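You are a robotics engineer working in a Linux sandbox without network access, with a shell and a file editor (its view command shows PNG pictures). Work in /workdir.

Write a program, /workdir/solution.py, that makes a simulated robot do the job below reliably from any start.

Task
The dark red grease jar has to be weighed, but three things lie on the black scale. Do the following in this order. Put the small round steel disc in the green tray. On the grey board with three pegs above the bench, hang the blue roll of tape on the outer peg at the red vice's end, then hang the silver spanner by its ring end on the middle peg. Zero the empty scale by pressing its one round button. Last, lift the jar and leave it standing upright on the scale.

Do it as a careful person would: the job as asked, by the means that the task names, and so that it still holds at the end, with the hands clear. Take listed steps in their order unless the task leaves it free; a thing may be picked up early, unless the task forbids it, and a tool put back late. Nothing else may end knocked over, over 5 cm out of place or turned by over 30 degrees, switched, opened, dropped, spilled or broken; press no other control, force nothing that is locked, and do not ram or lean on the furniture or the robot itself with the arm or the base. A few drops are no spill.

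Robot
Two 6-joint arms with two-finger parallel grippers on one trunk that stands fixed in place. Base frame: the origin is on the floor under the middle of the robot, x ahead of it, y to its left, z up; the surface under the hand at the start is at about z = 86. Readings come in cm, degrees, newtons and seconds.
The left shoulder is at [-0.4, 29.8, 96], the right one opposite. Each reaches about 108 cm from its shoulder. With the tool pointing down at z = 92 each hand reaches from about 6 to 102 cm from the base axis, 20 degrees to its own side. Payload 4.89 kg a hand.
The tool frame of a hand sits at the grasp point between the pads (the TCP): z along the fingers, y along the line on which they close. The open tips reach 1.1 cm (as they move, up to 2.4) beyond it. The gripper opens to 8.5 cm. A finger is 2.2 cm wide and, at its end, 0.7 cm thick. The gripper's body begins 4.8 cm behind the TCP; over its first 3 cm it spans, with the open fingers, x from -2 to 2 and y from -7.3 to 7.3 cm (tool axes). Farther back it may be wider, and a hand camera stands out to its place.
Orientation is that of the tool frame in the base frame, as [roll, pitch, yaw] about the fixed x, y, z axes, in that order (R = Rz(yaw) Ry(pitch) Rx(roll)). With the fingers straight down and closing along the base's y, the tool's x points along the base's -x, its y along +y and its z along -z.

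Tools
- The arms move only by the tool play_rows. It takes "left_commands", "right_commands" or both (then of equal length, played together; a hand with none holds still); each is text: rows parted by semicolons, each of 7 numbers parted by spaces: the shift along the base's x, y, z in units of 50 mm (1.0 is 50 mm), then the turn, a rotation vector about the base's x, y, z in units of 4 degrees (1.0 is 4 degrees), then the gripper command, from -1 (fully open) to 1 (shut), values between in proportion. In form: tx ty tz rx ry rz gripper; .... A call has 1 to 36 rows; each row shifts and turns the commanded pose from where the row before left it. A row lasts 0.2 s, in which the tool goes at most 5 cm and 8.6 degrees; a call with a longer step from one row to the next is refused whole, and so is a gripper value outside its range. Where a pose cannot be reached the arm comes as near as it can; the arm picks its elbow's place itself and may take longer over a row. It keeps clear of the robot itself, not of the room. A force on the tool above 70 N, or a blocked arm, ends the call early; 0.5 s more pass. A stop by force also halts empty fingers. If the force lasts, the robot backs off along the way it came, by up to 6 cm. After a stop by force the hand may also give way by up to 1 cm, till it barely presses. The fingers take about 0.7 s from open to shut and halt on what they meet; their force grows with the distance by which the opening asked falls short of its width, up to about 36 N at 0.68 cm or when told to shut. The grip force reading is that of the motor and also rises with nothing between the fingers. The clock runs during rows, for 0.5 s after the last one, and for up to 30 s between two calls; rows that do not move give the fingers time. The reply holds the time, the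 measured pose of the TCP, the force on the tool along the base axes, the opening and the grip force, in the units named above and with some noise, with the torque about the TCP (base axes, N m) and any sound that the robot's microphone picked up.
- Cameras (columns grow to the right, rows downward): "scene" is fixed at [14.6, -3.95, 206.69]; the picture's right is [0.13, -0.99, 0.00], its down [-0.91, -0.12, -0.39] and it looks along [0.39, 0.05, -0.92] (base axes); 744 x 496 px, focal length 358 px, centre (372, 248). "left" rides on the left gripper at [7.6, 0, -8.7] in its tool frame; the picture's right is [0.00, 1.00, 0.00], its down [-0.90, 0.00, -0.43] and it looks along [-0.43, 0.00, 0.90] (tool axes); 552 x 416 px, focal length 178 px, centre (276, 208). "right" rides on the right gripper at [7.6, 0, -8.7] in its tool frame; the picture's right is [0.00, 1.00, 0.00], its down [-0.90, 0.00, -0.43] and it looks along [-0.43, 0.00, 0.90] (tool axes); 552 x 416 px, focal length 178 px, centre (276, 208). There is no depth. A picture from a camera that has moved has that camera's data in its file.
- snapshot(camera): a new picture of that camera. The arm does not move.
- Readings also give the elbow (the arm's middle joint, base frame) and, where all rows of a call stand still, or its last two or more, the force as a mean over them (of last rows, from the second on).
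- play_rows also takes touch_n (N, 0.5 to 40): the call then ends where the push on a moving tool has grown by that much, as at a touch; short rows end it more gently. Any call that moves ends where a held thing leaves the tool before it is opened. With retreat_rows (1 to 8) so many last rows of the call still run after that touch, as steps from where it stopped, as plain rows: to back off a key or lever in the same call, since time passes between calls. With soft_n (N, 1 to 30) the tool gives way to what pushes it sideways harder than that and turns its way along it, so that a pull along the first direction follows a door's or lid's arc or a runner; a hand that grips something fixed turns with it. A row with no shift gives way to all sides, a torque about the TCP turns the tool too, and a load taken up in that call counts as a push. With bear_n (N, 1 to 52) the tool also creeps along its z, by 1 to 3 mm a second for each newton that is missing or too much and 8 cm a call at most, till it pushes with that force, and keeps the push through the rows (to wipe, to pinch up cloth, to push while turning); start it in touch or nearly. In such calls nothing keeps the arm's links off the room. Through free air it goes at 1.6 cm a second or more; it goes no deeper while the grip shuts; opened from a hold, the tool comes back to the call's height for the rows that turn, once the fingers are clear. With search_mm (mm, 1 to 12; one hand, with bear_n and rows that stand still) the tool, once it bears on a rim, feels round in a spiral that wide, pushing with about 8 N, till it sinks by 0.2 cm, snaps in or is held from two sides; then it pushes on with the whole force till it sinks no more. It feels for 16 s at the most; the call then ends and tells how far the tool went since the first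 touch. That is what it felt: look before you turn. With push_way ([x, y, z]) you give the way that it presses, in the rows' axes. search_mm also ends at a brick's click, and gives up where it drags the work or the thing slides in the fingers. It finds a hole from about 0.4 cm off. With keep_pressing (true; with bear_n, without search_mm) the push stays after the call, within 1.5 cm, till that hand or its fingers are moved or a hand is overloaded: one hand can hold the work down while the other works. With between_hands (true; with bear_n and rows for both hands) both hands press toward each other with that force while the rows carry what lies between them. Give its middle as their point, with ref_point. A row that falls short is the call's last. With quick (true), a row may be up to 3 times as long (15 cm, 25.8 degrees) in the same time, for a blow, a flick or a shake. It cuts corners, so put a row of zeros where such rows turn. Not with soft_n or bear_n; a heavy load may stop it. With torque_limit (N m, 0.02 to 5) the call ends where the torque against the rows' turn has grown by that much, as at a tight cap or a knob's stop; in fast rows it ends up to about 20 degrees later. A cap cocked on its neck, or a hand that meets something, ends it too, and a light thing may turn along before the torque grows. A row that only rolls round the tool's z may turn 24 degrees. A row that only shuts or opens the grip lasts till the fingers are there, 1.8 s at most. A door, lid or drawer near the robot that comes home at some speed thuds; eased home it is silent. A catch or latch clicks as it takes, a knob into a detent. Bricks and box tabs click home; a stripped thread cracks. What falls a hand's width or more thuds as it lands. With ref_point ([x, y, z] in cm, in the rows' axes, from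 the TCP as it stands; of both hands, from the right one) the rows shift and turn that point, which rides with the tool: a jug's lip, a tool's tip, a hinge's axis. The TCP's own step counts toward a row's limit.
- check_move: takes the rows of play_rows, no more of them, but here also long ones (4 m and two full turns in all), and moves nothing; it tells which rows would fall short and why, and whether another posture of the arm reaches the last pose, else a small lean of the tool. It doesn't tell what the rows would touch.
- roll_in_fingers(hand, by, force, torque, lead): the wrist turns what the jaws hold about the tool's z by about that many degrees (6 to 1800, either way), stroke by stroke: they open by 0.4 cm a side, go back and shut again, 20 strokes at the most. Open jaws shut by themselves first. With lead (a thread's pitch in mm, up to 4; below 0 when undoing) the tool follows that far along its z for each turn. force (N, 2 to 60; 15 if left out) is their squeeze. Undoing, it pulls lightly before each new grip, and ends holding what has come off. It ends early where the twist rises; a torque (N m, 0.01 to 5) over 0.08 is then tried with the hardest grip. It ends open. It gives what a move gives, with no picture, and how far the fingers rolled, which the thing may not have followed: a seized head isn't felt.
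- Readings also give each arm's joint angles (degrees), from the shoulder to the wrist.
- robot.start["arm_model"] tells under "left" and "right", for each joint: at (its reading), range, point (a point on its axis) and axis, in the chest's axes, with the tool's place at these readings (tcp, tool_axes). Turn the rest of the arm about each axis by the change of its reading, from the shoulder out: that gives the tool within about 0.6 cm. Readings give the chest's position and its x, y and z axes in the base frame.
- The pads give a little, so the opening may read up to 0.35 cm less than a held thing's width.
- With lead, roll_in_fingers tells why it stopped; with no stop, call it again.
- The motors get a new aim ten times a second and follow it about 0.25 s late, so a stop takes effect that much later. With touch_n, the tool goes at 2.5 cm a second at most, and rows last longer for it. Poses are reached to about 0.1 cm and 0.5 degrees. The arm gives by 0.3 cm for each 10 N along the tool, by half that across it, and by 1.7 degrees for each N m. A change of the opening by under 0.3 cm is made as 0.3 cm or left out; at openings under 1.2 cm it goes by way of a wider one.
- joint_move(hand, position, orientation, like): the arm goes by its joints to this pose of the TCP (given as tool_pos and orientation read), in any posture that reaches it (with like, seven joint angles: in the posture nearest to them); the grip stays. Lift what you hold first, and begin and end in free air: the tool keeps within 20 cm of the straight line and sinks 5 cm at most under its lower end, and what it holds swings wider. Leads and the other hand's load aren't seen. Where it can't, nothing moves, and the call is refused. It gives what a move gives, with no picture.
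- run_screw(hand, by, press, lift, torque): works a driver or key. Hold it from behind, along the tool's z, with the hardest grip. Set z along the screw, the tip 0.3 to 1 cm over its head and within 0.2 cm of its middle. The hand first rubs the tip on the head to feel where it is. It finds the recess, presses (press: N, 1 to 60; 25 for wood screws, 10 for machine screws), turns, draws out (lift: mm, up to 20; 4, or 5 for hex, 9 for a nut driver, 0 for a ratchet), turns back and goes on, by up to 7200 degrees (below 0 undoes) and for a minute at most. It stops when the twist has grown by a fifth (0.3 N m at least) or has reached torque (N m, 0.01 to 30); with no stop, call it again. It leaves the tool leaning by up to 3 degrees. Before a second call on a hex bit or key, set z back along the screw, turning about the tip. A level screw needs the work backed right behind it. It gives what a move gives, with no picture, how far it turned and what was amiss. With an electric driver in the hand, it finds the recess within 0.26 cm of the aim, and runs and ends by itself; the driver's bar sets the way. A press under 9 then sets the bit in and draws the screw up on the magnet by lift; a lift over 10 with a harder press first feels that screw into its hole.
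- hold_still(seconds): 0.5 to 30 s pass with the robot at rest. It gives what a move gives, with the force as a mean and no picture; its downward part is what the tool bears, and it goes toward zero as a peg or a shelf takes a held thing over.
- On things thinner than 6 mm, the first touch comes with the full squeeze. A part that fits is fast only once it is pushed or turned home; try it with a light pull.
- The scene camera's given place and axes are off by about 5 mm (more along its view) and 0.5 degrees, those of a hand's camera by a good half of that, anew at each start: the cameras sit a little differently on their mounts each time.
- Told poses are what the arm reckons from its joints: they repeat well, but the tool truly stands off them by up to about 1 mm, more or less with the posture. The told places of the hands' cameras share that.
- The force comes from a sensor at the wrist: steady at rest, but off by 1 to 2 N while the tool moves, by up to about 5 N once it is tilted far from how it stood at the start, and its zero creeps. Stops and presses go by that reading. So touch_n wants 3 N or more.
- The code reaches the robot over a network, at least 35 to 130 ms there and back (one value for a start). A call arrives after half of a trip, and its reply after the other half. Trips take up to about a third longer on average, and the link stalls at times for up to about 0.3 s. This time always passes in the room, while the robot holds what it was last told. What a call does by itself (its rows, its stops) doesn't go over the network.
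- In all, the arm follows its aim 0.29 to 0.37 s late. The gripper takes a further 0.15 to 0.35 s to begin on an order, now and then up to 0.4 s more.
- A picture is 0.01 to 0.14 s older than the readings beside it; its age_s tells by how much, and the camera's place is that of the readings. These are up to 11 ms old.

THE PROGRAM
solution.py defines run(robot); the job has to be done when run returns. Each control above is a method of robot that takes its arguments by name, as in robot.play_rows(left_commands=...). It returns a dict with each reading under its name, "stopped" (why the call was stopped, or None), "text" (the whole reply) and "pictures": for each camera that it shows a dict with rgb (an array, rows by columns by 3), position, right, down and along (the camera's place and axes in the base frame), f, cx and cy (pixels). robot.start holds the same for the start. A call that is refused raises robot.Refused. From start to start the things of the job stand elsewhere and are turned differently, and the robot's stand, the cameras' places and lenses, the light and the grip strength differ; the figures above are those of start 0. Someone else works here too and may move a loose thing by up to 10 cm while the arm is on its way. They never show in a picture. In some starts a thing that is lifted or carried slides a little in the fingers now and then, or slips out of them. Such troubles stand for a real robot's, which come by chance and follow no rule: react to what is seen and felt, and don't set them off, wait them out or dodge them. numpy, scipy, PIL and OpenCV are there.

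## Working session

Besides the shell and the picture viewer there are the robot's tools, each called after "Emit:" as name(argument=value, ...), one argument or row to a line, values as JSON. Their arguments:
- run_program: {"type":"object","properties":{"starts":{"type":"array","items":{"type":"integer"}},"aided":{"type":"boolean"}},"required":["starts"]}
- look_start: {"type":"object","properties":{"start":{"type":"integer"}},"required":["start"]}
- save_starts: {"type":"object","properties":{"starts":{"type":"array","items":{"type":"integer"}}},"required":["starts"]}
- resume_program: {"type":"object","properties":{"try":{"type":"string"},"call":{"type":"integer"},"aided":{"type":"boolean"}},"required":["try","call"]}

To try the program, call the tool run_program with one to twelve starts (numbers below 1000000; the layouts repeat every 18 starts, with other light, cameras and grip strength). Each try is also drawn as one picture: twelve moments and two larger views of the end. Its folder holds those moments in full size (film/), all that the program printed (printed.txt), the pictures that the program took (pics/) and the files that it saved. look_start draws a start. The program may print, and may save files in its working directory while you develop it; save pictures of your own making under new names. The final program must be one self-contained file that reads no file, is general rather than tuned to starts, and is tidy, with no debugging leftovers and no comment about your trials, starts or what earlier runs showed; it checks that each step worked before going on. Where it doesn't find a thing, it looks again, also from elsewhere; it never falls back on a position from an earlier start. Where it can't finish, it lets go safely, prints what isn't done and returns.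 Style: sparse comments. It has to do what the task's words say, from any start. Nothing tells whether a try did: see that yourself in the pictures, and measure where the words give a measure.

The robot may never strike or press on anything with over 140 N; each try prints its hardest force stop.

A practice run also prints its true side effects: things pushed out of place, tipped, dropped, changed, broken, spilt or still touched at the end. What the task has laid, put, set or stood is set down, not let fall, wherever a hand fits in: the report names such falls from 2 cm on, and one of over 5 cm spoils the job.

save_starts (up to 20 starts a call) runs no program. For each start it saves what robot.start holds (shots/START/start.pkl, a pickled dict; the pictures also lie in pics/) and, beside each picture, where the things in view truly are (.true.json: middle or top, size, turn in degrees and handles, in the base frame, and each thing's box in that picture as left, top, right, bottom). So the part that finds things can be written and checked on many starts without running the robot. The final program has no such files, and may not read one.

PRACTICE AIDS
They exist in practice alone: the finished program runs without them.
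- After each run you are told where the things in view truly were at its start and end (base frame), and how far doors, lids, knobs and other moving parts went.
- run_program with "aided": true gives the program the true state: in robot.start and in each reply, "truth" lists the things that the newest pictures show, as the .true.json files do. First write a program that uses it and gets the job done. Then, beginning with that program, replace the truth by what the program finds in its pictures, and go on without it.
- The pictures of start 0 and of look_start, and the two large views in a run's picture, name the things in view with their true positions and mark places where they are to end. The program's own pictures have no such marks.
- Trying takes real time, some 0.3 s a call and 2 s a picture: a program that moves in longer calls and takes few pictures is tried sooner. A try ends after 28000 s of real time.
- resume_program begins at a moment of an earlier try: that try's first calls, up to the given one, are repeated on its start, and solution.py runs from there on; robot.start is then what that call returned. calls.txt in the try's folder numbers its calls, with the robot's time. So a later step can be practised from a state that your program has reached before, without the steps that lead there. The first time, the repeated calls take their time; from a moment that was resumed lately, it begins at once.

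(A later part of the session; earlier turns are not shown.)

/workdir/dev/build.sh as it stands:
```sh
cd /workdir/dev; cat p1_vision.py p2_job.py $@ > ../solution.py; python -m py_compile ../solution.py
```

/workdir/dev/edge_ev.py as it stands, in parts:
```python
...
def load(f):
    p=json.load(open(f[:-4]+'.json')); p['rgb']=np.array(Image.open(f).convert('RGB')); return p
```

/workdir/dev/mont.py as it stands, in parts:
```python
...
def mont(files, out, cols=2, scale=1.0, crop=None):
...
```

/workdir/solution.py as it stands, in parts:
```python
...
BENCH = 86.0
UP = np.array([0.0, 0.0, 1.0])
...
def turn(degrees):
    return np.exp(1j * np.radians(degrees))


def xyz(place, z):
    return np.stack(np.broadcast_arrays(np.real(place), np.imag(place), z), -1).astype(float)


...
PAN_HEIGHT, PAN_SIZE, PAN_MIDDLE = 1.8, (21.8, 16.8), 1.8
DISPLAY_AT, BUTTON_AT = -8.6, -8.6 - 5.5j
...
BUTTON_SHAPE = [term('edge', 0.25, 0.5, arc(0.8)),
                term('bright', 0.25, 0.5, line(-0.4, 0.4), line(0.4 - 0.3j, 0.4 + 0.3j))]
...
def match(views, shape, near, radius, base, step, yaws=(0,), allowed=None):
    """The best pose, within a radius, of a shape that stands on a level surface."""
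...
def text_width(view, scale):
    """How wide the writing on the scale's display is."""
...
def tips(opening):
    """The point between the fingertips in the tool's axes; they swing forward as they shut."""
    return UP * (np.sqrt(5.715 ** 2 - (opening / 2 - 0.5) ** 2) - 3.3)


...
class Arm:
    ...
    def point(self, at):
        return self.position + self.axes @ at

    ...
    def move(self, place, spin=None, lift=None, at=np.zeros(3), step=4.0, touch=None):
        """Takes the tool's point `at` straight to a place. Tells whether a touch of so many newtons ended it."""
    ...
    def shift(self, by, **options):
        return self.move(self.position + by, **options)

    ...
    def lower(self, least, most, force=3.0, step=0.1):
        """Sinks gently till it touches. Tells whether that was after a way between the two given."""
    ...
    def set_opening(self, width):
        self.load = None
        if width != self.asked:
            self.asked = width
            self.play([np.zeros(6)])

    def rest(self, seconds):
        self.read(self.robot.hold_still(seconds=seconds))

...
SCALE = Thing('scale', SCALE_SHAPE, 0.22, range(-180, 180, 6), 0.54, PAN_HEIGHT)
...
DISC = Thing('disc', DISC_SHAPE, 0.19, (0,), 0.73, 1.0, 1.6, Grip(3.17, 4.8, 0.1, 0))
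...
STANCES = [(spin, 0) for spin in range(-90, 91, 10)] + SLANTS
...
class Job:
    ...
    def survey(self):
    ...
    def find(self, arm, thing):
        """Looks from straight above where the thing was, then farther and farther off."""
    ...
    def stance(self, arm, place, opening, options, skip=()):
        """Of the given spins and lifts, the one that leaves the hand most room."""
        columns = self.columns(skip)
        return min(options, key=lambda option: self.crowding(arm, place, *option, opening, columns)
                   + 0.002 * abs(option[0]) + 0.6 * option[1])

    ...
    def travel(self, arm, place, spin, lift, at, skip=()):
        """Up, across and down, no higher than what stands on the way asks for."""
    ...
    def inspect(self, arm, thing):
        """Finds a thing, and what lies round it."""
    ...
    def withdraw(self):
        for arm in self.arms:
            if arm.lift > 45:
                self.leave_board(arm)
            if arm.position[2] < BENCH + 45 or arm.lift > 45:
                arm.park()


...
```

```bash
cd /workdir; cat dev/mont.py; python3 -c "
import sys; sys.path.insert(0,'dev')
from mont import mont
d='runs/046_start300/pics/'
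mont([d+n+'_right.png' for n in ('117','122','129','131','141','147')],'/tmp/a.png',3,1.0,None)
"; tail -45 runs/046_start300/calls.txt | cut -c1-200
```

```text
import sys, cv2, numpy as np
def mont(files, out, cols=2, scale=1.0, crop=None):
    ims=[]
    for f in files:
        im=cv2.imread(f) if isinstance(f,str) else f
        if crop: im=im[crop[1]:crop[3],crop[0]:crop[2]]
        im=cv2.resize(im,None,fx=scale,fy=scale,interpolation=cv2.INTER_CUBIC)
        if isinstance(f,str): cv2.putText(im,'/'.join(f.split('/')[-3:]),(3,12),0,0.4,(0,255,255),1)
        ims.append(im)
    H=max(i.shape[0] for i in ims); W=max(i.shape[1] for i in ims)
    rows=(len(ims)+cols-1)//cols
    M=np.zeros((rows*H,cols*W,3),np.uint8)
    for k,i in enumerate(ims): M[k//cols*H:k//cols*H+i.shape[0],k%cols*W:k%cols*W+i.shape[1]]=i
    cv2.imwrite(out,M)
if __name__=='__main__':
    mont(sys.argv[3:],'/tmp/v.png',int(sys.argv[1]),float(sys.argv[2]))
80 119.2 s snapshot
81 120.7 s play_rows
82 121.9 s hold_still
83 122.1 s snapshot
84 123.5 s play_rows
85 124.6 s hold_still
86 124.7 s snapshot
87 126.1 s play_rows
88 128.9 s play_rows
89 129.0 s snapshot
90 132.4 s play_rows
91 132.5 s snapshot
92 139.5 s play_rows
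93 142.3 s play_rows
94 142.4 s snapshot
95 143.6 s play_rows
96 143.7 s snapshot
97 145.2 s play_rows
98 148.2 s play_rows
99 151.8 s play_rows
100 151.9 s snapshot
101 152.1 s snapshot
102 154.7 s play_rows
103 156.4 s play_rows
104 159.8 s play_rows
105 162.5 s play_rows
106 162.6 s snapshot
107 165.8 s play_rows
108 165.9 s snapshot
109 167.7 s play_rows
110 169.4 s play_rows
111 170.4 s play_rows
112 173.5 s play_rows
113 174.9 s play_rows
114 176.4 s play_rows
115 177.8 s play_rows
116 182.5 s play_rows
117 182.6 s snapshot
118 187.0 s play_rows
119 191.7 s play_rows
120 193.5 s play_rows
121 195.2 s play_rows
122 195.3 s snapshot
123 197.3 s play_rows
124 199.7 s play_rows
```

```bash
cd /workdir; for f in runs/046_start300/pics/1[0-4]*_right.json; do echo $f $(python3 -c "import json;d=json.load(open('$f'));print(d['position'] if 'position' in d else list(d))"); done; python3 -c "
import sys; sys.path.insert(0,'dev')
from mont import mont
d='runs/046_start300/pics/'
mont([d+n+'_right.png' for n in ('117','122','129','131','141','147')],'/tmp/a.png',3,1.0,None)
"
```

```text
runs/046_start300/pics/102_right.json [80.13, -6.37, 137.84]
runs/046_start300/pics/105_right.json [80.2, -18.36, 137.84]
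runs/046_start300/pics/109_right.json [67.09, -24.9, 129.17]
runs/046_start300/pics/111_right.json [67.2, 6.96, 129.09]
runs/046_start300/pics/115_right.json [36.16, -10.36, 117.99]
runs/046_start300/pics/117_right.json [36.12, -9.95, 118.02]
runs/046_start300/pics/122_right.json [46.53, -32.88, 117.05]
runs/046_start300/pics/129_right.json [43.58, -41.65, 102.43]
runs/046_start300/pics/131_right.json [43.6, -41.88, 98.8]
runs/046_start300/pics/141_right.json [39.22, -28.06, 106.41]
runs/046_start300/pics/147_right.json [39.01, -27.94, 106.53]
```

View /tmp/a.png

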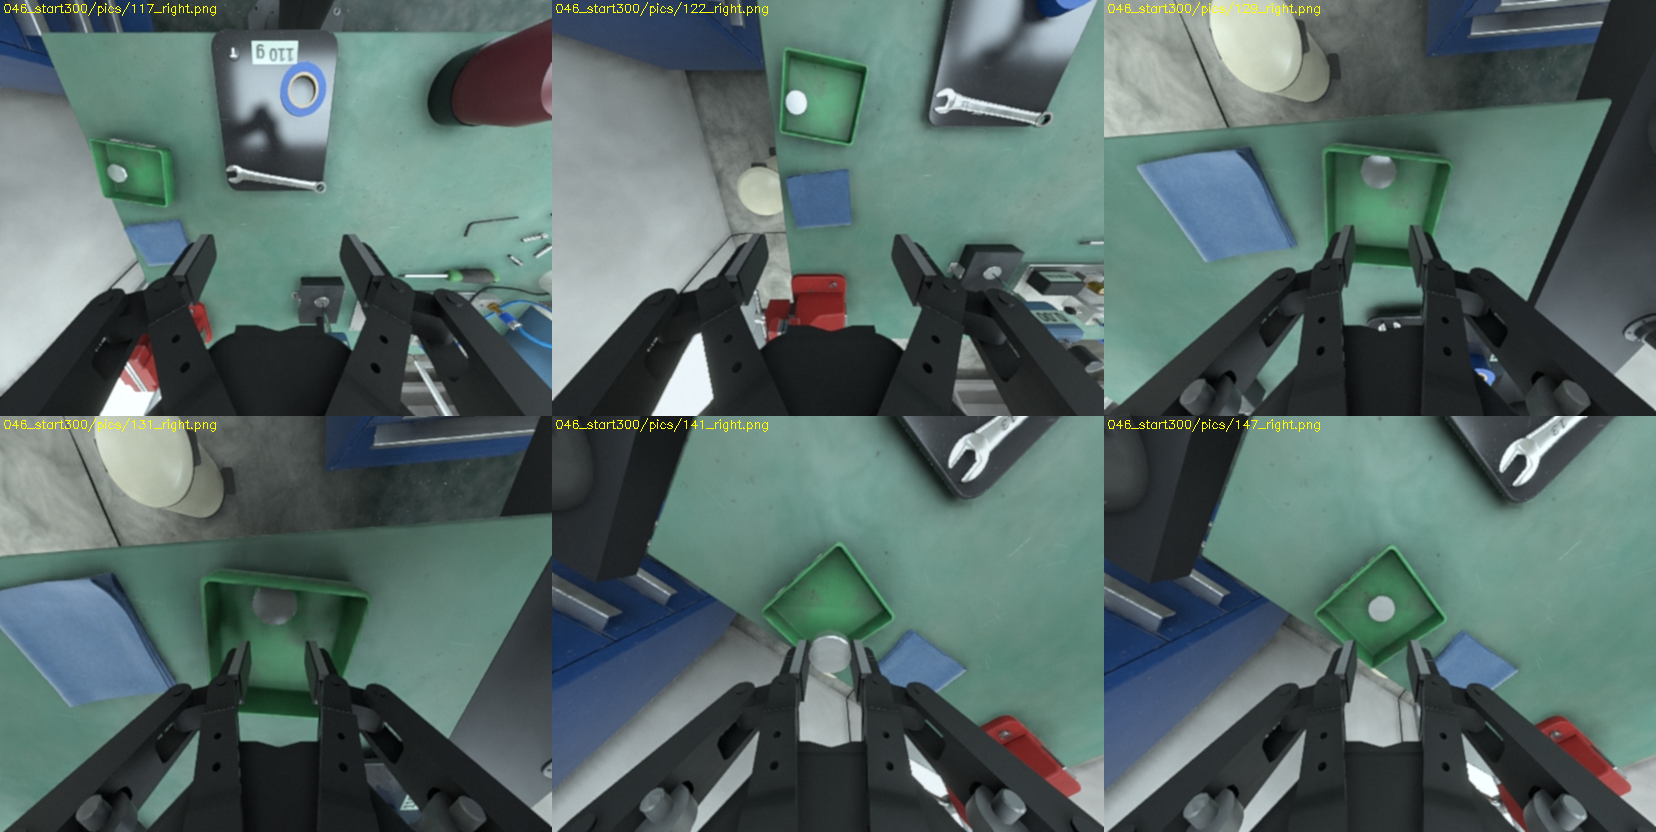

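```bash
cd /workdir; sh dev/build.sh; cmp solution.py dev/final_v6.py && echo same; awk 'length>120' solution.py; python3 -m pyflakes solution.py 2>&1 | head; grep -n "open(\|truth\|imwrite\|pickle" solution.py
```

```text
same
python3.13: No module named pyflakes
```

Emit:
run_program(
  starts=[400,401,402,403,404,405,406,407,408,409,410,411],
)

```text
start 400: the program ran to its end; ended at 304 s after 194 calls; force stops 0; side effects: none; picture: runs/047_start400/film.png
truly, at the start (base frame, cm): steel setting disc middle [38.5, -13.5, 88.3], turned -2.0 degrees; green pass tray middle [83.3, -20.1, 87.5], turned -103.0 degrees; insulating tape middle [38.2, -4.3, 88.7], turned -8.0 degrees; right peg top [93.0, -12.0, 132.3], turned -90.0 degrees; spanner middle [48.0, -10.0, 88.2], turned -90.0 degrees; middle peg top [93.0, 4.0, 132.3], turned -90.0 degrees; parts scale tare button middle [33.1, -15.5, 87.9], slid to -0.0 (shut 0.0, open 0.2); grease jar middle [37.9, 7.5, 93.5], turned 0.0 degrees; parts scale pan top [43.5, -10.0, 87.8], turned -90.0 degrees
truly, at the end (base frame, cm): steel setting disc middle [83.1, -19.8, 86.9], turned -8.0 degrees; green pass tray middle [83.3, -20.1, 87.5], turned -103.0 degrees; insulating tape middle [92.3, -12.0, 130.6], turned 91.0 degrees; right peg top [93.0, -12.0, 132.3], turned -90.0 degrees; spanner middle [91.7, 3.8, 124.1], turned -126.0 degrees; middle peg top [93.0, 4.0, 132.3], turned -90.0 degrees; parts scale tare button middle [33.1, -15.5, 87.9], slid to -0.0 (shut 0.0, open 0.2); grease jar middle [43.5, -9.7, 95.3], turned 0.0 degrees; parts scale pan top [43.5, -10.0, 87.8], turned -90.0 degrees
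truly, parts that move: parts scale tare button slides from 0 (shut) to 2 (open) mm: -0 at the start, -0 to 1.7 on the way, -0 at the end; gauge plunger slides from 0 (shut) to 40 (open) mm: -0 at the start, -0 to -0 on the way, -0 at the end; throttle knob turns from -90 (shut) to 90 (open) degrees: 90 at the start, 90 to 90 on the way, 90 at the end; test cylinder rod slides from 0 (shut) to 60 (open) mm: 0 at the start, 0 to 0 on the way, 0 at the end; red air valve lever turns from 90 (shut) to 0 (open) degrees: 0 at the start, 0 to 0 on the way, 0 at the end; vice jaw slides from 0 (shut) to 80 (open) mm: -0 at the start, -0 to -0 on the way, -0 at the end; vice screw bar turns from 0 (shut) to 200 (open) degrees: -0 at the start, -0 to -0 on the way, -0 at the end; hand valve lever turns from -20 (shut) to 20 (open) degrees: -20 at the start, -20 to -20 on the way, -20 at the end
Trying again: the disc does not lie as expected.
Done.

start 401: the program ran to its end; ended at 278 s after 180 calls; force stops 0; side effects: none; picture: runs/047_start401/film.png
truly, at the start (base frame, cm): steel setting disc middle [30.7, -19.4, 88.3], turned -22.0 degrees; green pass tray middle [62.8, -17.0, 87.5], turned -108.0 degrees; insulating tape middle [29.3, -10.7, 88.7], turned 95.0 degrees; right peg top [98.0, -17.0, 132.3], turned -90.0 degrees; spanner middle [42.6, -13.5, 88.2], turned 75.0 degrees; middle peg top [98.0, -1.0, 132.3], turned -90.0 degrees; parts scale tare button middle [26.7, -20.5, 87.9], slid to -0.0 (shut 0.0, open 0.2); grease jar middle [52.5, 5.5, 93.5], turned -28.0 degrees; parts scale pan top [37.1, -15.0, 87.8], turned -90.0 degrees
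truly, at the end (base frame, cm): steel setting disc middle [62.6, -17.0, 86.9], turned -43.0 degrees; green pass tray middle [62.8, -17.0, 87.5], turned -108.0 degrees; insulating tape middle [97.5, -17.0, 130.6], turned -90.0 degrees; right peg top [98.0, -17.0, 132.3], turned -90.0 degrees; spanner middle [96.5, -1.2, 124.1], turned -128.0 degrees; middle peg top [98.0, -1.0, 132.3], turned -90.0 degrees; parts scale tare button middle [26.7, -20.5, 87.9], slid to -0.0 (shut 0.0, open 0.2); grease jar middle [37.2, -14.8, 95.3], turned -28.0 degrees; parts scale pan top [37.1, -15.0, 87.8], turned -90.0 degrees
truly, parts that move: parts scale tare button slides from 0 (shut) to 2 (open) mm: -0 at the start, -0 to 1.1 on the way, -0 at the end; gauge plunger slides from 0 (shut) to 40 (open) mm: -0 at the start, -0 to -0 on the way, -0 at the end; hand valve lever turns from -20 (shut) to 20 (open) degrees: -20 at the start, -20 to -20 on the way, -20 at the end; throttle knob turns from -90 (shut) to 90 (open) degrees: 90 at the start, 90 to 90 on the way, 90 at the end; test cylinder rod slides from 0 (shut) to 60 (open) mm: 0 at the start, 0 to 0 on the way, 0 at the end; vice jaw slides from 0 (shut) to 80 (open) mm: -0 at the start, -0 to -0 on the way, -0 at the end; vice screw bar turns from 0 (shut) to 200 (open) degrees: -0 at the start, -0 to -0 on the way, -0 at the end
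Done.

start 402: the program ran to its end; ended at 398 s after 262 calls; force stops 0; side effects: none; picture: runs/047_start402/film.png
truly, at the start (base frame, cm): steel setting disc middle [32.6, -16.1, 88.3], turned 34.0 degrees; green pass tray middle [63.6, -13.5, 87.5], turned -8.0 degrees; insulating tape middle [30.9, -8.6, 88.7], turned -19.0 degrees; right peg top [93.0, -12.0, 132.3], turned -90.0 degrees; spanner middle [38.9, -10.0, 88.2], turned -90.0 degrees; middle peg top [93.0, 4.0, 132.3], turned -90.0 degrees; parts scale tare button middle [24.0, -15.5, 87.9], slid to -0.0 (shut 0.0, open 0.2); grease jar middle [53.6, 7.7, 93.5], turned 0.0 degrees; parts scale pan top [34.4, -10.0, 87.8], turned -90.0 degrees
truly, at the end (base frame, cm): steel setting disc middle [63.5, -13.6, 86.9], turned 0.0 degrees; green pass tray middle [63.6, -13.5, 87.5], turned -8.0 degrees; insulating tape middle [92.2, -12.0, 130.6], turned 92.0 degrees; right peg top [93.0, -12.0, 132.3], turned -90.0 degrees; spanner middle [91.4, 4.0, 124.1], turned -174.0 degrees; middle peg top [93.0, 4.0, 132.3], turned -90.0 degrees; parts scale tare button middle [24.0, -15.5, 87.9], slid to -0.0 (shut 0.0, open 0.2); grease jar middle [34.6, -10.1, 95.3], turned -1.0 degrees; parts scale pan top [34.4, -10.0, 87.8], turned -90.0 degrees
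truly, parts that move: parts scale tare button slides from 0 (shut) to 2 (open) mm: -0 at the start, -0 to 1.1 on the way, -0 at the end; gauge plunger slides from 0 (shut) to 40 (open) mm: -0 at the start, -0 to -0 on the way, -0 at the end; hand valve lever turns from -20 (shut) to 20 (open) degrees: -20 at the start, -20 to -20 on the way, -20 at the end; throttle knob turns from -90 (shut) to 90 (open) degrees: 90 at the start, 90 to 90 on the way, 90 at the end; test cylinder rod slides from 0 (shut) to 60 (open) mm: 0 at the start, 0 to 0 on the way, 0 at the end; red air valve lever turns from 90 (shut) to 0 (open) degrees: 0 at the start, 0 to 0 on the way, 0 at the end; vice jaw slides from 0 (shut) to 80 (open) mm: -0 at the start, -0 to -0 on the way, -0 at the end; vice screw bar turns from 0 (shut) to 200 (open) degrees: -0 at the start, -0 to -0 on the way, -0 at the end
Trying again: the disc slipped out of the fingers.
Trying again: the disc does not lie as expected.
Trying again: the tape slipped out of the fingers.
Trying again: the spanner slipped out of the fingers.
Done.

start 403: the program ran to its end; ended at 292 s after 183 calls; force stops 0; side effects: none; picture: runs/047_start403/film.png
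truly, at the start (base frame, cm): steel setting disc middle [31.4, -17.8, 88.3], turned -159.0 degrees; green pass tray middle [57.4, -17.4, 87.5], turned 133.0 degrees; insulating tape middle [30.6, -11.0, 88.7], turned -90.0 degrees; right peg top [93.0, -17.0, 132.3], turned -90.0 degrees; spanner middle [39.1, -16.5, 88.2], turned 103.0 degrees; middle peg top [93.0, -1.0, 132.3], turned -90.0 degrees; parts scale tare button middle [23.7, -20.5, 87.9], slid to -0.0 (shut 0.0, open 0.2); grease jar middle [37.0, 1.0, 93.5], turned 82.0 degrees; parts scale pan top [34.1, -15.0, 87.8], turned -90.0 degrees
truly, at the end (base frame, cm): steel setting disc middle [57.2, -17.3, 86.9], turned -21.0 degrees; green pass tray middle [57.4, -17.4, 87.5], turned 133.0 degrees; insulating tape middle [92.3, -17.0, 130.6], turned 89.0 degrees; right peg top [93.0, -17.0, 132.3], turned -90.0 degrees; spanner middle [91.4, -1.0, 124.1], turned 159.0 degrees; middle peg top [93.0, -1.0, 132.3], turned -90.0 degrees; parts scale tare button middle [23.7, -20.5, 87.9], slid to -0.0 (shut 0.0, open 0.2); grease jar middle [34.3, -14.8, 95.3], turned 82.0 degrees; parts scale pan top [34.1, -15.0, 87.8], turned -90.0 degrees
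truly, parts that move: parts scale tare button slides from 0 (shut) to 2 (open) mm: -0 at the start, -0 to 1.5 on the way, -0 at the end; gauge plunger slides from 0 (shut) to 40 (open) mm: -0 at the start, -0 to -0 on the way, -0 at the end; hand valve lever turns from -20 (shut) to 20 (open) degrees: -20 at the start, -20 to -20 on the way, -20 at the end; throttle knob turns from -90 (shut) to 90 (open) degrees: 90 at the start, 90 to 90 on the way, 90 at the end; test cylinder rod slides from 0 (shut) to 60 (open) mm: 0 at the start, 0 to 0 on the way, 0 at the end; vice jaw slides from 0 (shut) to 80 (open) mm: -0 at the start, -0 to -0 on the way, -0 at the end; vice screw bar turns from 0 (shut) to 200 (open) degrees: -0 at the start, -0 to -0 on the way, -0 at the end
Done.

start 404: the program ran to its end; ended at 344 s after 198 calls; force stops 0; side effects: none; picture: runs/047_start404/film.png
truly, at the start (base frame, cm): steel setting disc middle [54.9, -14.1, 88.3], turned -12.0 degrees; green pass tray middle [92.5, -11.8, 87.5], turned -110.0 degrees; insulating tape middle [52.5, -4.3, 88.7], turned -16.0 degrees; right peg top [98.0, -12.0, 132.3], turned -90.0 degrees; spanner middle [64.1, -10.0, 88.2], turned -90.0 degrees; middle peg top [98.0, 4.0, 132.3], turned -90.0 degrees; parts scale tare button middle [49.2, -15.5, 87.9], slid to -0.0 (shut 0.0, open 0.2); grease jar middle [51.1, 15.2, 93.5], turned -14.0 degrees; parts scale pan top [59.6, -10.0, 87.8], turned -90.0 degrees
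truly, at the end (base frame, cm): steel setting disc middle [91.6, -12.0, 86.9], turned -13.0 degrees; green pass tray middle [92.5, -11.8, 87.5], turned -110.0 degrees; insulating tape middle [97.6, -12.0, 130.6], turned 92.0 degrees; right peg top [98.0, -12.0, 132.3], turned -90.0 degrees; spanner middle [96.5, 3.8, 124.1], turned -127.0 degrees; middle peg top [98.0, 4.0, 132.3], turned -90.0 degrees; parts scale tare button middle [49.2, -15.5, 87.9], slid to -0.0 (shut 0.0, open 0.2); grease jar middle [59.7, -10.3, 95.3], turned -13.0 degrees; parts scale pan top [59.6, -10.0, 87.8], turned -90.0 degrees
truly, parts that move: parts scale tare button slides from 0 (shut) to 2 (open) mm: -0 at the start, -0 to 1 on the way, -0 at the end; gauge plunger slides from 0 (shut) to 40 (open) mm: -0 at the start, -0 to -0 on the way, -0 at the end; hand valve lever turns from -20 (shut) to 20 (open) degrees: -20 at the start, -20 to -20 on the way, -20 at the end; throttle knob turns from -90 (shut) to 90 (open) degrees: 90 at the start, 90 to 90 on the way, 90 at the end; test cylinder rod slides from 0 (shut) to 60 (open) mm: 0 at the start, 0 to 0 on the way, 0 at the end; vice jaw slides from 0 (shut) to 80 (open) mm: -0 at the start, -0 to -0 on the way, -0 at the end; vice screw bar turns from 0 (shut) to 200 (open) degrees: -0 at the start, -0 to -0 on the way, -0 at the end
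Trying again: the spanner does not lie as expected.
Done.

start 405: the program ran to its end; ended at 288 s after 180 calls; force stops 0; side effects: none; picture: runs/047_start405/film.png
truly, at the start (base frame, cm): steel setting disc middle [42.1, -19.3, 88.3], turned 91.0 degrees; green pass tray middle [73.9, -20.2, 87.5], turned -125.0 degrees; insulating tape middle [37.6, -10.1, 88.7], turned -23.0 degrees; right peg top [98.0, -12.0, 132.3], turned -90.0 degrees; spanner middle [49.3, -13.7, 88.2], turned -90.0 degrees; middle peg top [98.0, 4.0, 132.3], turned -90.0 degrees; parts scale tare button middle [34.4, -19.2, 87.9], slid to -0.0 (shut 0.0, open 0.2); grease jar middle [34.5, 3.4, 93.5], turned -153.0 degrees; parts scale pan top [44.8, -13.7, 87.8], turned -90.0 degrees
truly, at the end (base frame, cm): steel setting disc middle [74.2, -20.1, 86.9], turned 21.0 degrees; green pass tray middle [73.9, -20.2, 87.5], turned -125.0 degrees; insulating tape middle [97.6, -12.1, 130.6], turned 91.0 degrees; right peg top [98.0, -12.0, 132.3], turned -90.0 degrees; spanner middle [96.0, 4.0, 124.1], turned 180.0 degrees; middle peg top [98.0, 4.0, 132.3], turned -90.0 degrees; parts scale tare button middle [34.4, -19.2, 87.9], slid to -0.0 (shut 0.0, open 0.2); grease jar middle [44.6, -13.4, 95.3], turned -153.0 degrees; parts scale pan top [44.8, -13.7, 87.8], turned -90.0 degrees
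truly, parts that move: parts scale tare button slides from 0 (shut) to 2 (open) mm: -0 at the start, -0 to 1.6 on the way, -0 at the end; gauge plunger slides from 0 (shut) to 40 (open) mm: -0 at the start, -0 to -0 on the way, -0 at the end; hand valve lever turns from -20 (shut) to 20 (open) degrees: -20 at the start, -20 to -20 on the way, -20 at the end; throttle knob turns from -90 (shut) to 90 (open) degrees: 90 at the start, 90 to 90 on the way, 90 at the end; test cylinder rod slides from 0 (shut) to 60 (open) mm: 0 at the start, 0 to 0 on the way, 0 at the end; vice jaw slides from 0 (shut) to 80 (open) mm: -0 at the start, -0 to -0 on the way, -0 at the end; vice screw bar turns from 0 (shut) to 200 (open) degrees: -0 at the start, -0 to -0 on the way, -0 at the end
Done.

start 406: the program ran to its end; ended at 293 s after 183 calls; force stops 0; side effects: none; picture: runs/047_start406/film.png
truly, at the start (base frame, cm): steel setting disc middle [41.1, -14.8, 88.3], turned 57.0 degrees; green pass tray middle [86.4, -20.6, 87.5], turned 0.0 degrees; insulating tape middle [42.7, -6.8, 88.7], turned -60.0 degrees; right peg top [98.0, -12.0, 132.3], turned -90.0 degrees; spanner middle [53.4, -10.0, 88.2], turned -90.0 degrees; middle peg top [98.0, 4.0, 132.3], turned -90.0 degrees; parts scale tare button middle [38.5, -15.5, 87.9], slid to -0.0 (shut 0.0, open 0.2); grease jar middle [45.2, 32.9, 93.5], turned -68.0 degrees; parts scale pan top [48.9, -10.0, 87.8], turned -90.0 degrees
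truly, at the end (base frame, cm): steel setting disc middle [85.8, -20.5, 86.9], turned 25.0 degrees; green pass tray middle [86.4, -20.6, 87.5], turned 0.0 degrees; insulating tape middle [97.5, -12.0, 130.6], turned 91.0 degrees; right peg top [98.0, -12.0, 132.3], turned -90.0 degrees; spanner middle [96.4, 3.8, 124.1], turned -133.0 degrees; middle peg top [98.0, 4.0, 132.3], turned -90.0 degrees; parts scale tare button middle [38.5, -15.5, 87.9], slid to -0.0 (shut 0.0, open 0.2); grease jar middle [48.7, -9.8, 95.3], turned -68.0 degrees
truly, parts that move: parts scale tare button slides from 0 (shut) to 2 (open) mm: -0 at the start, -0 to 1.6 on the way, -0 at the end; gauge plunger slides from 0 (shut) to 40 (open) mm: -0 at the start, -0 to -0 on the way, -0 at the end; hand valve lever turns from -20 (shut) to 20 (open) degrees: -20 at the start, -20 to -20 on the way, -20 at the end; throttle knob turns from -90 (shut) to 90 (open) degrees: 90 at the start, 90 to 90 on the way, 90 at the end; test cylinder rod slides from 0 (shut) to 60 (open) mm: 0 at the start, 0 to 0 on the way, 0 at the end; vice jaw slides from 0 (shut) to 80 (open) mm: -0 at the start, -0 to -0 on the way, -0 at the end; vice screw bar turns from 0 (shut) to 200 (open) degrees: -0 at the start, -0 to -0 on the way, -0 at the end
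Done.

start 407: the program ran to its end; ended at 327 s after 187 calls; force stops 0; side effects: none; picture: runs/047_start407/film.png
truly, at the start (base frame, cm): steel setting disc middle [45.4, -13.4, 88.3], turned -73.0 degrees; green pass tray middle [84.2, -8.7, 87.5], turned 12.0 degrees; insulating tape middle [46.4, -4.0, 88.7], turned -7.0 degrees; right peg top [93.0, -12.0, 132.3], turned -90.0 degrees; spanner middle [57.8, -10.0, 88.2], turned -90.0 degrees; middle peg top [93.0, 4.0, 132.3], turned -90.0 degrees; grease jar middle [37.1, 8.0, 93.5], turned 8.0 degrees; parts scale pan top [53.3, -10.0, 87.8], turned -90.0 degrees
truly, at the end (base frame, cm): steel setting disc middle [83.2, -8.2, 86.9], turned -96.0 degrees; green pass tray middle [84.2, -8.7, 87.5], turned 12.0 degrees; insulating tape middle [92.5, -12.0, 130.6], turned 93.0 degrees; right peg top [93.0, -12.0, 132.3], turned -90.0 degrees; spanner middle [91.3, 3.8, 124.1], turned -124.0 degrees; middle peg top [93.0, 4.0, 132.3], turned -90.0 degrees; grease jar middle [53.3, -9.6, 95.3], turned 9.0 degrees; parts scale pan top [53.3, -10.0, 87.8], turned -90.0 degrees
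truly, parts that move: gauge plunger slides from 0 (shut) to 40 (open) mm: -0 at the start, -0 to -0 on the way, -0 at the end; hand valve lever turns from -20 (shut) to 20 (open) degrees: -20 at the start, -20 to -20 on the way, -20 at the end; throttle knob turns from -90 (shut) to 90 (open) degrees: 90 at the start, 90 to 90 on the way, 90 at the end; test cylinder rod slides from 0 (shut) to 60 (open) mm: 0 at the start, 0 to 0 on the way, 0 at the end; vice jaw slides from 0 (shut) to 80 (open) mm: -0 at the start, -0 to -0 on the way, -0 at the end; vice screw bar turns from 0 (shut) to 200 (open) degrees: -0 at the start, -0 to -0 on the way, -0 at the end; parts scale tare button slides from 0 (shut) to 2 (open) mm: -0 at the start, -0 to 1.1 on the way, -0 at the end
Done.

start 408: the program ran to its end; ended at 300 s after 181 calls; force stops 0; side effects: none; picture: runs/047_start408/film.png
truly, at the start (base frame, cm): steel setting disc middle [30.5, -16.8, 88.3], turned -14.0 degrees; green pass tray middle [45.4, -32.9, 87.5], turned -90.0 degrees; insulating tape middle [32.3, -6.2, 88.7], turned -96.0 degrees; right peg top [98.0, -12.0, 132.3], turned -90.0 degrees; spanner middle [45.2, -9.7, 88.2], turned -99.0 degrees; middle peg top [98.0, 4.0, 132.3], turned -90.0 degrees; parts scale tare button middle [27.8, -15.5, 87.9], slid to -0.0 (shut 0.0, open 0.2); grease jar middle [31.8, 18.5, 93.5], turned 86.0 degrees; parts scale pan top [38.2, -10.0, 87.8], turned -90.0 degrees; blue rag middle [59.9, -34.4, 86.3], its own corners [[54.0, -29.5, 86.1], [53.9, -30.0, 86.3], [54.1, -30.1, 86.5], [54.4, -29.6, 86.6]], 27% lying open; parts scale middle [36.4, -10.0, 86.9], turned -90.0 degrees; gauge plunger middle [75.0,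 1.0, 98.5], slid to -0.0 (shut 0.0, open 4.0)
truly, at the end (base frame, cm): steel setting disc middle [45.4, -32.8, 86.9], turned -44.0 degrees; green pass tray middle [45.4, -32.9, 87.5], turned -90.0 degrees; insulating tape middle [97.4, -12.0, 130.6], turned 89.0 degrees; right peg top [98.0, -12.0, 132.3], turned -90.0 degrees; spanner middle [96.2, 3.8, 124.1], turned -128.0 degrees; middle peg top [98.0, 4.0, 132.3], turned -90.0 degrees; parts scale tare button middle [27.8, -15.5, 87.9], slid to -0.0 (shut 0.0, open 0.2); grease jar middle [38.2, -10.1, 95.3], turned 85.0 degrees; parts scale pan top [38.2, -10.0, 87.8], turned -90.0 degrees
truly, parts that move: parts scale tare button slides from 0 (shut) to 2 (open) mm: -0 at the start, -0 to 1.6 on the way, -0 at the end; gauge plunger slides from 0 (shut) to 40 (open) mm: -0 at the start, -0 to -0 on the way, -0 at the end; hand valve lever turns from -20 (shut) to 20 (open) degrees: -20 at the start, -20 to -20 on the way, -20 at the end; throttle knob turns from -90 (shut) to 90 (open) degrees: 90 at the start, 90 to 90 on the way, 90 at the end; test cylinder rod slides from 0 (shut) to 60 (open) mm: 0 at the start, 0 to 0 on the way, 0 at the end; vice jaw slides from 0 (shut) to 80 (open) mm: -0 at the start, -0 to -0 on the way, -0 at the end; vice screw bar turns from 0 (shut) to 200 (open) degrees: -0 at the start, -0 to -0 on the way, -0 at the end
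Done.

start 409: the program ran to its end; ended at 286 s after 182 calls; force stops 0; side effects: none; picture: runs/047_start409/film.png
truly, at the start (base frame, cm): steel setting disc middle [43.5, -20.6, 88.3], turned 71.0 degrees; green pass tray middle [70.6, -16.4, 87.5], turned 159.0 degrees; insulating tape middle [41.8, -9.8, 88.7], turned 173.0 degrees; right peg top [93.0, -17.0, 132.3], turned -90.0 degrees; spanner middle [52.9, -13.4, 88.2], turned 110.0 degrees; middle peg top [93.0, -1.0, 132.3], turned -90.0 degrees; parts scale tare button middle [37.2, -20.5, 87.9], slid to -0.0 (shut 0.0, open 0.2); grease jar middle [44.2, 17.3, 93.5], turned -2.0 degrees; parts scale pan top [47.6, -15.0, 87.8], turned -90.0 degrees
truly, at the end (base frame, cm): steel setting disc middle [70.6, -16.7, 86.9], turned 115.0 degrees; green pass tray middle [70.6, -16.4, 87.5], turned 159.0 degrees; insulating tape middle [92.7, -17.0, 130.6], turned -88.0 degrees; right peg top [93.0, -17.0, 132.3], turned -90.0 degrees; spanner middle [91.6, -1.2, 124.1], turned -130.0 degrees; middle peg top [93.0, -1.0, 132.3], turned -90.0 degrees; parts scale tare button middle [37.2, -20.5, 87.9], slid to -0.0 (shut 0.0, open 0.2); grease jar middle [47.6, -14.7, 95.3], turned -6.0 degrees; parts scale pan top [47.6, -15.0, 87.8], turned -90.0 degrees
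truly, parts that move: parts scale tare button slides from 0 (shut) to 2 (open) mm: -0 at the start, -0 to 1.1 on the way, -0 at the end; gauge plunger slides from 0 (shut) to 40 (open) mm: -0 at the start, -0 to -0 on the way, -0 at the end; hand valve lever turns from -20 (shut) to 20 (open) degrees: -20 at the start, -20 to -20 on the way, -20 at the end; throttle knob turns from -90 (shut) to 90 (open) degrees: 90 at the start, 90 to 90 on the way, 90 at the end; test cylinder rod slides from 0 (shut) to 60 (open) mm: 0 at the start, 0 to 0 on the way, 0 at the end; vice jaw slides from 0 (shut) to 80 (open) mm: -0 at the start, -0 to -0 on the way, -0 at the end; vice screw bar turns from 0 (shut) to 200 (open) degrees: -0 at the start, -0 to -0 on the way, -0 at the end
Done.

start 410: the program ran to its end; ended at 301 s after 191 calls; force stops 0; side effects: none; picture: runs/047_start410/film.png
truly, at the start (base frame, cm): steel setting disc middle [49.3, -13.5, 88.3], turned -91.0 degrees; green pass tray middle [91.8, -17.8, 87.5], turned 180.0 degrees; insulating tape middle [48.5, -6.0, 88.7], turned 99.0 degrees; right peg top [98.0, -12.0, 132.3], turned -90.0 degrees; spanner middle [56.6, -11.8, 88.2], turned 98.0 degrees; middle peg top [98.0, 4.0, 132.3], turned -90.0 degrees; parts scale tare button middle [39.9, -15.5, 87.9], slid to -0.0 (shut 0.0, open 0.2); grease jar middle [36.4, 15.2, 93.5], turned 33.0 degrees; parts scale pan top [50.3, -10.0, 87.8], turned -90.0 degrees
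truly, at the end (base frame, cm): steel setting disc middle [90.9, -17.8, 86.9], turned -44.0 degrees; green pass tray middle [91.8, -17.8, 87.5], turned 180.0 degrees; insulating tape middle [97.4, -12.0, 130.6], turned -91.0 degrees; right peg top [98.0, -12.0, 132.3], turned -90.0 degrees; spanner middle [96.5, 4.0, 124.1], turned 163.0 degrees; middle peg top [98.0, 4.0, 132.3], turned -90.0 degrees; parts scale tare button middle [39.9, -15.5, 87.9], slid to -0.0 (shut 0.0, open 0.2); grease jar middle [50.4, -9.8, 95.3], turned 33.0 degrees; parts scale pan top [50.3, -10.0, 87.8], turned -90.0 degrees
truly, parts that move: parts scale tare button slides from 0 (shut) to 2 (open) mm: -0 at the start, -0 to 1.3 on the way, -0 at the end; gauge plunger slides from 0 (shut) to 40 (open) mm: -0 at the start, -0 to -0 on the way, -0 at the end; throttle knob turns from -90 (shut) to 90 (open) degrees: 90 at the start, 90 to 90 on the way, 90 at the end; test cylinder rod slides from 0 (shut) to 60 (open) mm: 0 at the start, 0 to 0 on the way, 0 at the end; vice jaw slides from 0 (shut) to 80 (open) mm: -0 at the start, -0 to -0 on the way, -0 at the end; vice screw bar turns from 0 (shut) to 200 (open) degrees: -0 at the start, -0 to -0 on the way, -0 at the end; hand valve lever turns from -20 (shut) to 20 (open) degrees: -20 at the start, -20 to -20 on the way, -20 at the end
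Trying again: the jar does not lie as expected.
Done.

start 411: the program ran to its end; ended at 300 s after 184 calls; force stops 0; side effects: none; picture: runs/047_start411/film.png
truly, at the start (base frame, cm): steel setting disc middle [48.7, -17.0, 88.3], turned 13.0 degrees; green pass tray middle [92.2, -7.6, 87.5], turned 165.0 degrees; insulating tape middle [43.8, -6.2, 88.7], turned -85.0 degrees; right peg top [93.0, -12.0, 132.3], turned -90.0 degrees; spanner middle [53.9, -10.0, 88.2], turned -90.0 degrees; middle peg top [93.0, 4.0, 132.3], turned -90.0 degrees; parts scale tare button middle [39.0, -15.5, 87.9], slid to -0.0 (shut 0.0, open 0.2); grease jar middle [47.8, 19.1, 93.5], turned 176.0 degrees; parts scale pan top [49.4, -10.0, 87.8], turned -90.0 degrees
truly, at the end (base frame, cm): steel setting disc middle [91.3, -7.7, 86.9], turned 14.0 degrees; green pass tray middle [92.2, -7.6, 87.5], turned 165.0 degrees; insulating tape middle [92.5, -12.0, 130.6], turned 90.0 degrees; right peg top [93.0, -12.0, 132.3], turned -90.0 degrees; spanner middle [91.7, 4.1, 124.1], turned 151.0 degrees; middle peg top [93.0, 4.0, 132.3], turned -90.0 degrees; parts scale tare button middle [39.0, -15.5, 87.9], slid to -0.0 (shut 0.0, open 0.2); grease jar middle [49.3, -10.1, 95.3], turned 176.0 degrees; parts scale pan top [49.4, -10.0, 87.8], turned -90.0 degrees
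truly, parts that move: parts scale tare button slides from 0 (shut) to 2 (open) mm: -0 at the start, -0 to 1.2 on the way, -0 at the end; gauge plunger slides from 0 (shut) to 40 (open) mm: -0 at the start, -0 to -0 on the way, -0 at the end; hand valve lever turns from -20 (shut) to 20 (open) degrees: -20 at the start, -20 to -20 on the way, -20 at the end; throttle knob turns from -90 (shut) to 90 (open) degrees: 90 at the start, 90 to 90 on the way, 90 at the end; test cylinder rod slides from 0 (shut) to 60 (open) mm: 0 at the start, 0 to 0 on the way, 0 at the end; vice jaw slides from 0 (shut) to 80 (open) mm: -0 at the start, -0 to -0 on the way, -0 at the end; vice screw bar turns from 0 (shut) to 200 (open) degrees: -0 at the start, -0 to -0 on the way, -0 at the end
Done.
```

```bash
cd /workdir; cmp solution.py dev/final_v6.py && cmp solution.py runs/047_start400/solution.py && echo "same file as tried"; ls runs | tail -13; for s in 402 404; do echo $s; ls runs/047_start$s/pics | grep png | tail -14 | tr '\n' ' '; echo; done; ls runs/047_start402/film
```

```text
same file as tried
046_start300
047_start400
047_start401
047_start402
047_start403
047_start404
047_start405
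047_start406
047_start407
047_start408
047_start409
047_start410
047_start411
402
235_right.png 246_right.png 251_right.png 257_right.png 258_scene.png 262_right.png 268_right.png 269_scene.png 273_right.png 274_scene.png 279_right.png 281_right.png 285_right.png 294_right.png 
404
171_right.png 183_right.png 188_right.png 193_right.png 194_scene.png 198_right.png 204_right.png 205_scene.png 208_right.png 209_scene.png 213_right.png 215_right.png 219_right.png 228_right.png 
00_0s.png
01_29s.png
02_54s.png
03_73s.png
04_94s.png
05_120s.png
06_156s.png
07_197s.png
08_235s.png
09_292s.png
10_357s.png
11_398s.png
```

View /workdir/runs/047_start402/film.png

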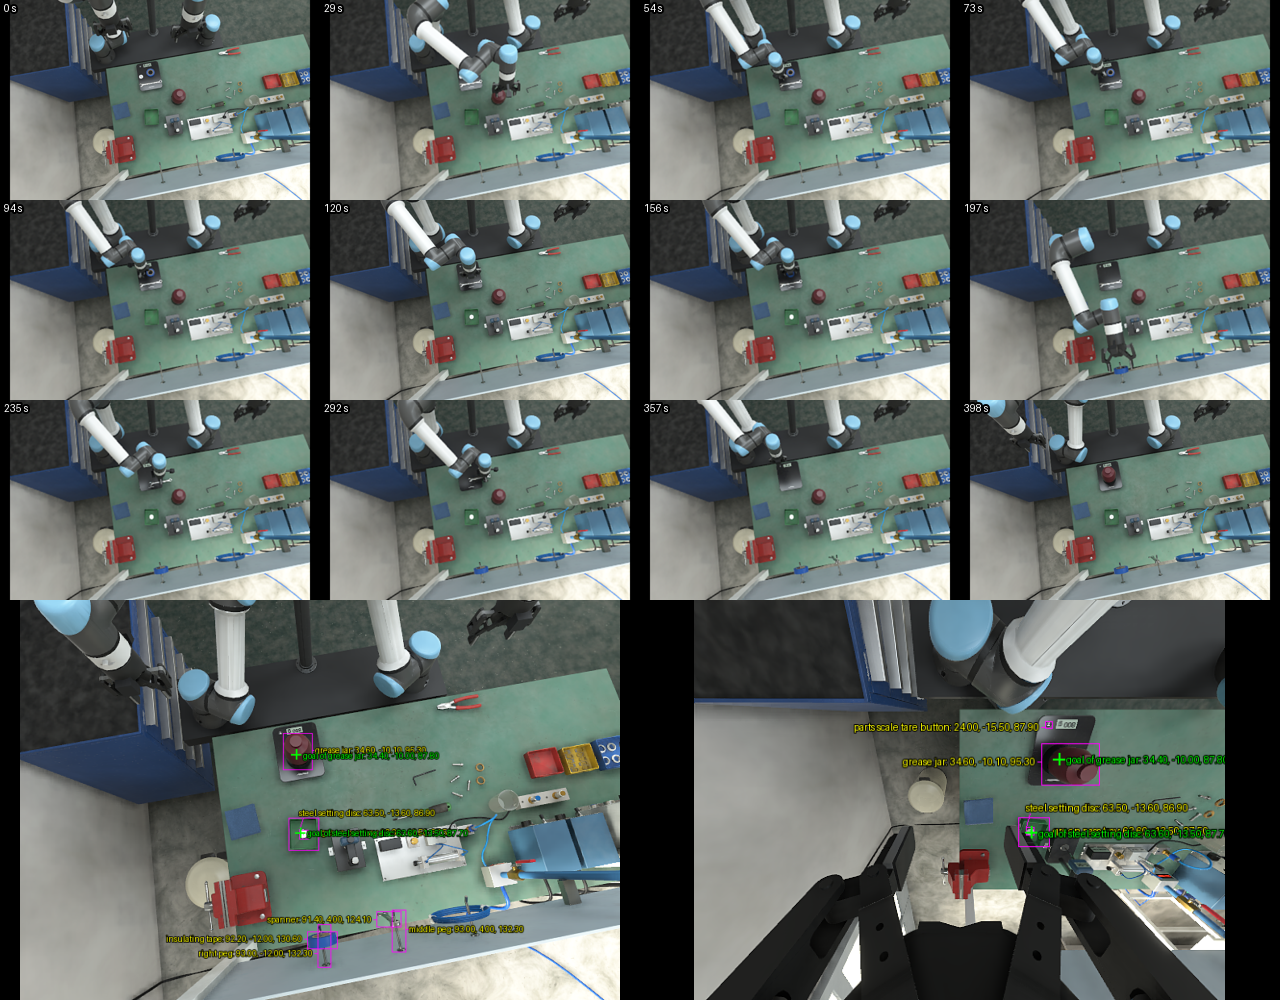

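```bash
cd /workdir; cat > /tmp/disp.py <<'E'
import glob, json, re, cv2, numpy as np, os
pans={400:(43.5,-10),401:(37.1,-15),402:(34.4,-10),403:(34.1,-15),404:(59.6,-10),405:(44.8,-13.7),406:(48.9,-10),407:(53.3,-10),408:(38.2,-10),409:(47.6,-15),410:(50.3,-10),411:(49.4,-10)}
def top(f,c):
    d=json.load(open(f[:-4]+'.json')); im=cv2.imread(f)
    u,v=np.meshgrid(np.linspace(8,-8,200),np.linspace(3.5,-3.5,88))
    P=np.dstack([c[0]-10.4+v,c[1]+u,np.full(u.shape,87.8)])-np.array(d['position'])
    z=P@np.array(d['along']); x=d['cx']+d['f']*(P@np.array(d['right']))/z; y=d['cy']+d['f']*(P@np.array(d['down']))/z
    return cv2.remap(im,x.astype('f4'),y.astype('f4'),cv2.INTER_CUBIC)
rows=[]
for s,c in pans.items():
    fs=sorted(glob.glob(f'runs/047_start{s}/pics/*.png'))
    names=[os.path.basename(f) for f in fs]
    # the press lies between the last two hand pictures before the scene picture that opens the jar step
    sc=[i for i,n in enumerate(names) if 'scene' in n]
    k=[i for i in sc if i>=3 and i-3 in sc and i+1<len(names)]
    i=k[0] if len(k)==1 else [j for j in k if j>len(names)-16][0]
    tiles=[top(fs[j],c) for j in (i-4,i-1,len(fs)-1)]
    for t,j in zip(tiles,(i-4,i-1,len(fs)-1)): cv2.putText(t,f'{s} {names[j][:-4]}',(2,10),0,0.35,(0,255,255),1)
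    rows.append(np.hstack(tiles))
cv2.imwrite('/tmp/a.png',np.hstack([np.vstack(rows[:6]),np.zeros((88*6,16,3),'u1'),np.vstack(rows[6:])]))
E
python3 /tmp/disp.py
```

```text
(no output)
```

View /tmp/a.png

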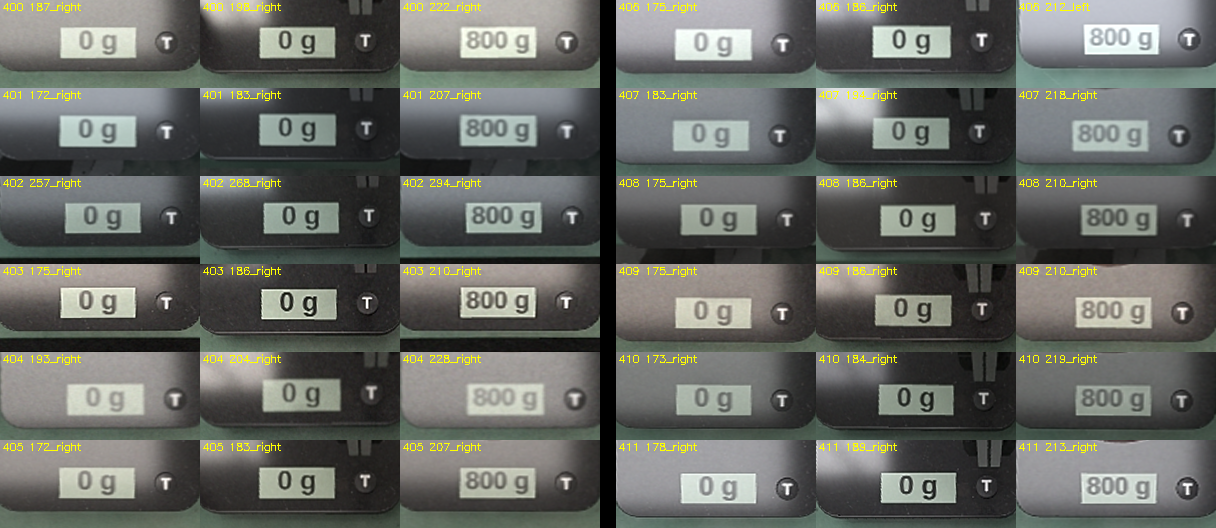

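```bash
cd /workdir; cat dev/build.sh; cat dev/x_resume.py | head -30; cat > dev/x_t.py <<'E'
def run(robot):
    job = Job(robot); job.survey()
    arm, top = job.right, BENCH + PAN_HEIGHT
    job.inspect(arm, DISC)
    view = job.find(arm, SCALE)
    scale = job.where[SCALE]
    print('before: width', text_width(view, scale))
    place = scale.place + BUTTON_AT * turn(scale.yaw)
    arm.set_opening(0)
    job.travel(arm, xyz(place, top + 6), *job.stance(arm, xyz(place, top + 0.4), 0, STANCES), tips(0))
    button = match([arm.view()], BUTTON_SHAPE, place, 1.6, top, 0.08, (scale.yaw,))
    print('button', button)
    for force in (3, 4, 5, 6, 7, 8, 9, 10, 12, 14, 16, 22):
        arm.clicked = False
        arm.move(xyz(button.place, top + 1.0), at=tips(0), step=0.4, touch=6)
        ok = arm.lower(0.5, 2.8, force=force, step=0.08)
        z, f = arm.point(tips(0))[2], arm.force[2]
        arm.shift(5 * UP, step=1); arm.rest(2.5)
        w = text_width(arm.view(), scale)
        print('force', force, ok, 'z %.2f F %.1f' % (z, f), 'click', arm.clicked, 'width', w)
        if arm.clicked or (w is not None and w < 3.4):
            break
    job.withdraw()
E
sh dev/build.sh x_t.py; tail -3 solution.py
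```

```text
cd /workdir/dev; cat p1_vision.py p2_job.py $@ > ../solution.py; python -m py_compile ../solution.py


def _fresh(robot):
    r = dict(robot._r.hold_still(seconds=0.5))
    r['pictures'] = {c: robot._r.snapshot(camera=c)['pictures'][c] for c in ('scene', 'left', 'right')}
    robot.start = r
    return Job(robot)
def _setup(robot):
    global _LOG
    _LOG = open('log.txt', 'w'); robot = _Proxy(robot)
    job = _fresh(robot); job.right.asked = 8.4; job.right.set_opening(8.5)
    job.right.shift(UP * max(0, 125 - job.right.position[2])); job.right.move([33.5, -19.5, 139.3], 0, 0)
    _J.clear(); job = _fresh(robot); job.survey()
    return job
        if arm.clicked or (w is not None and w < 3.4):
            break
    job.withdraw()
```

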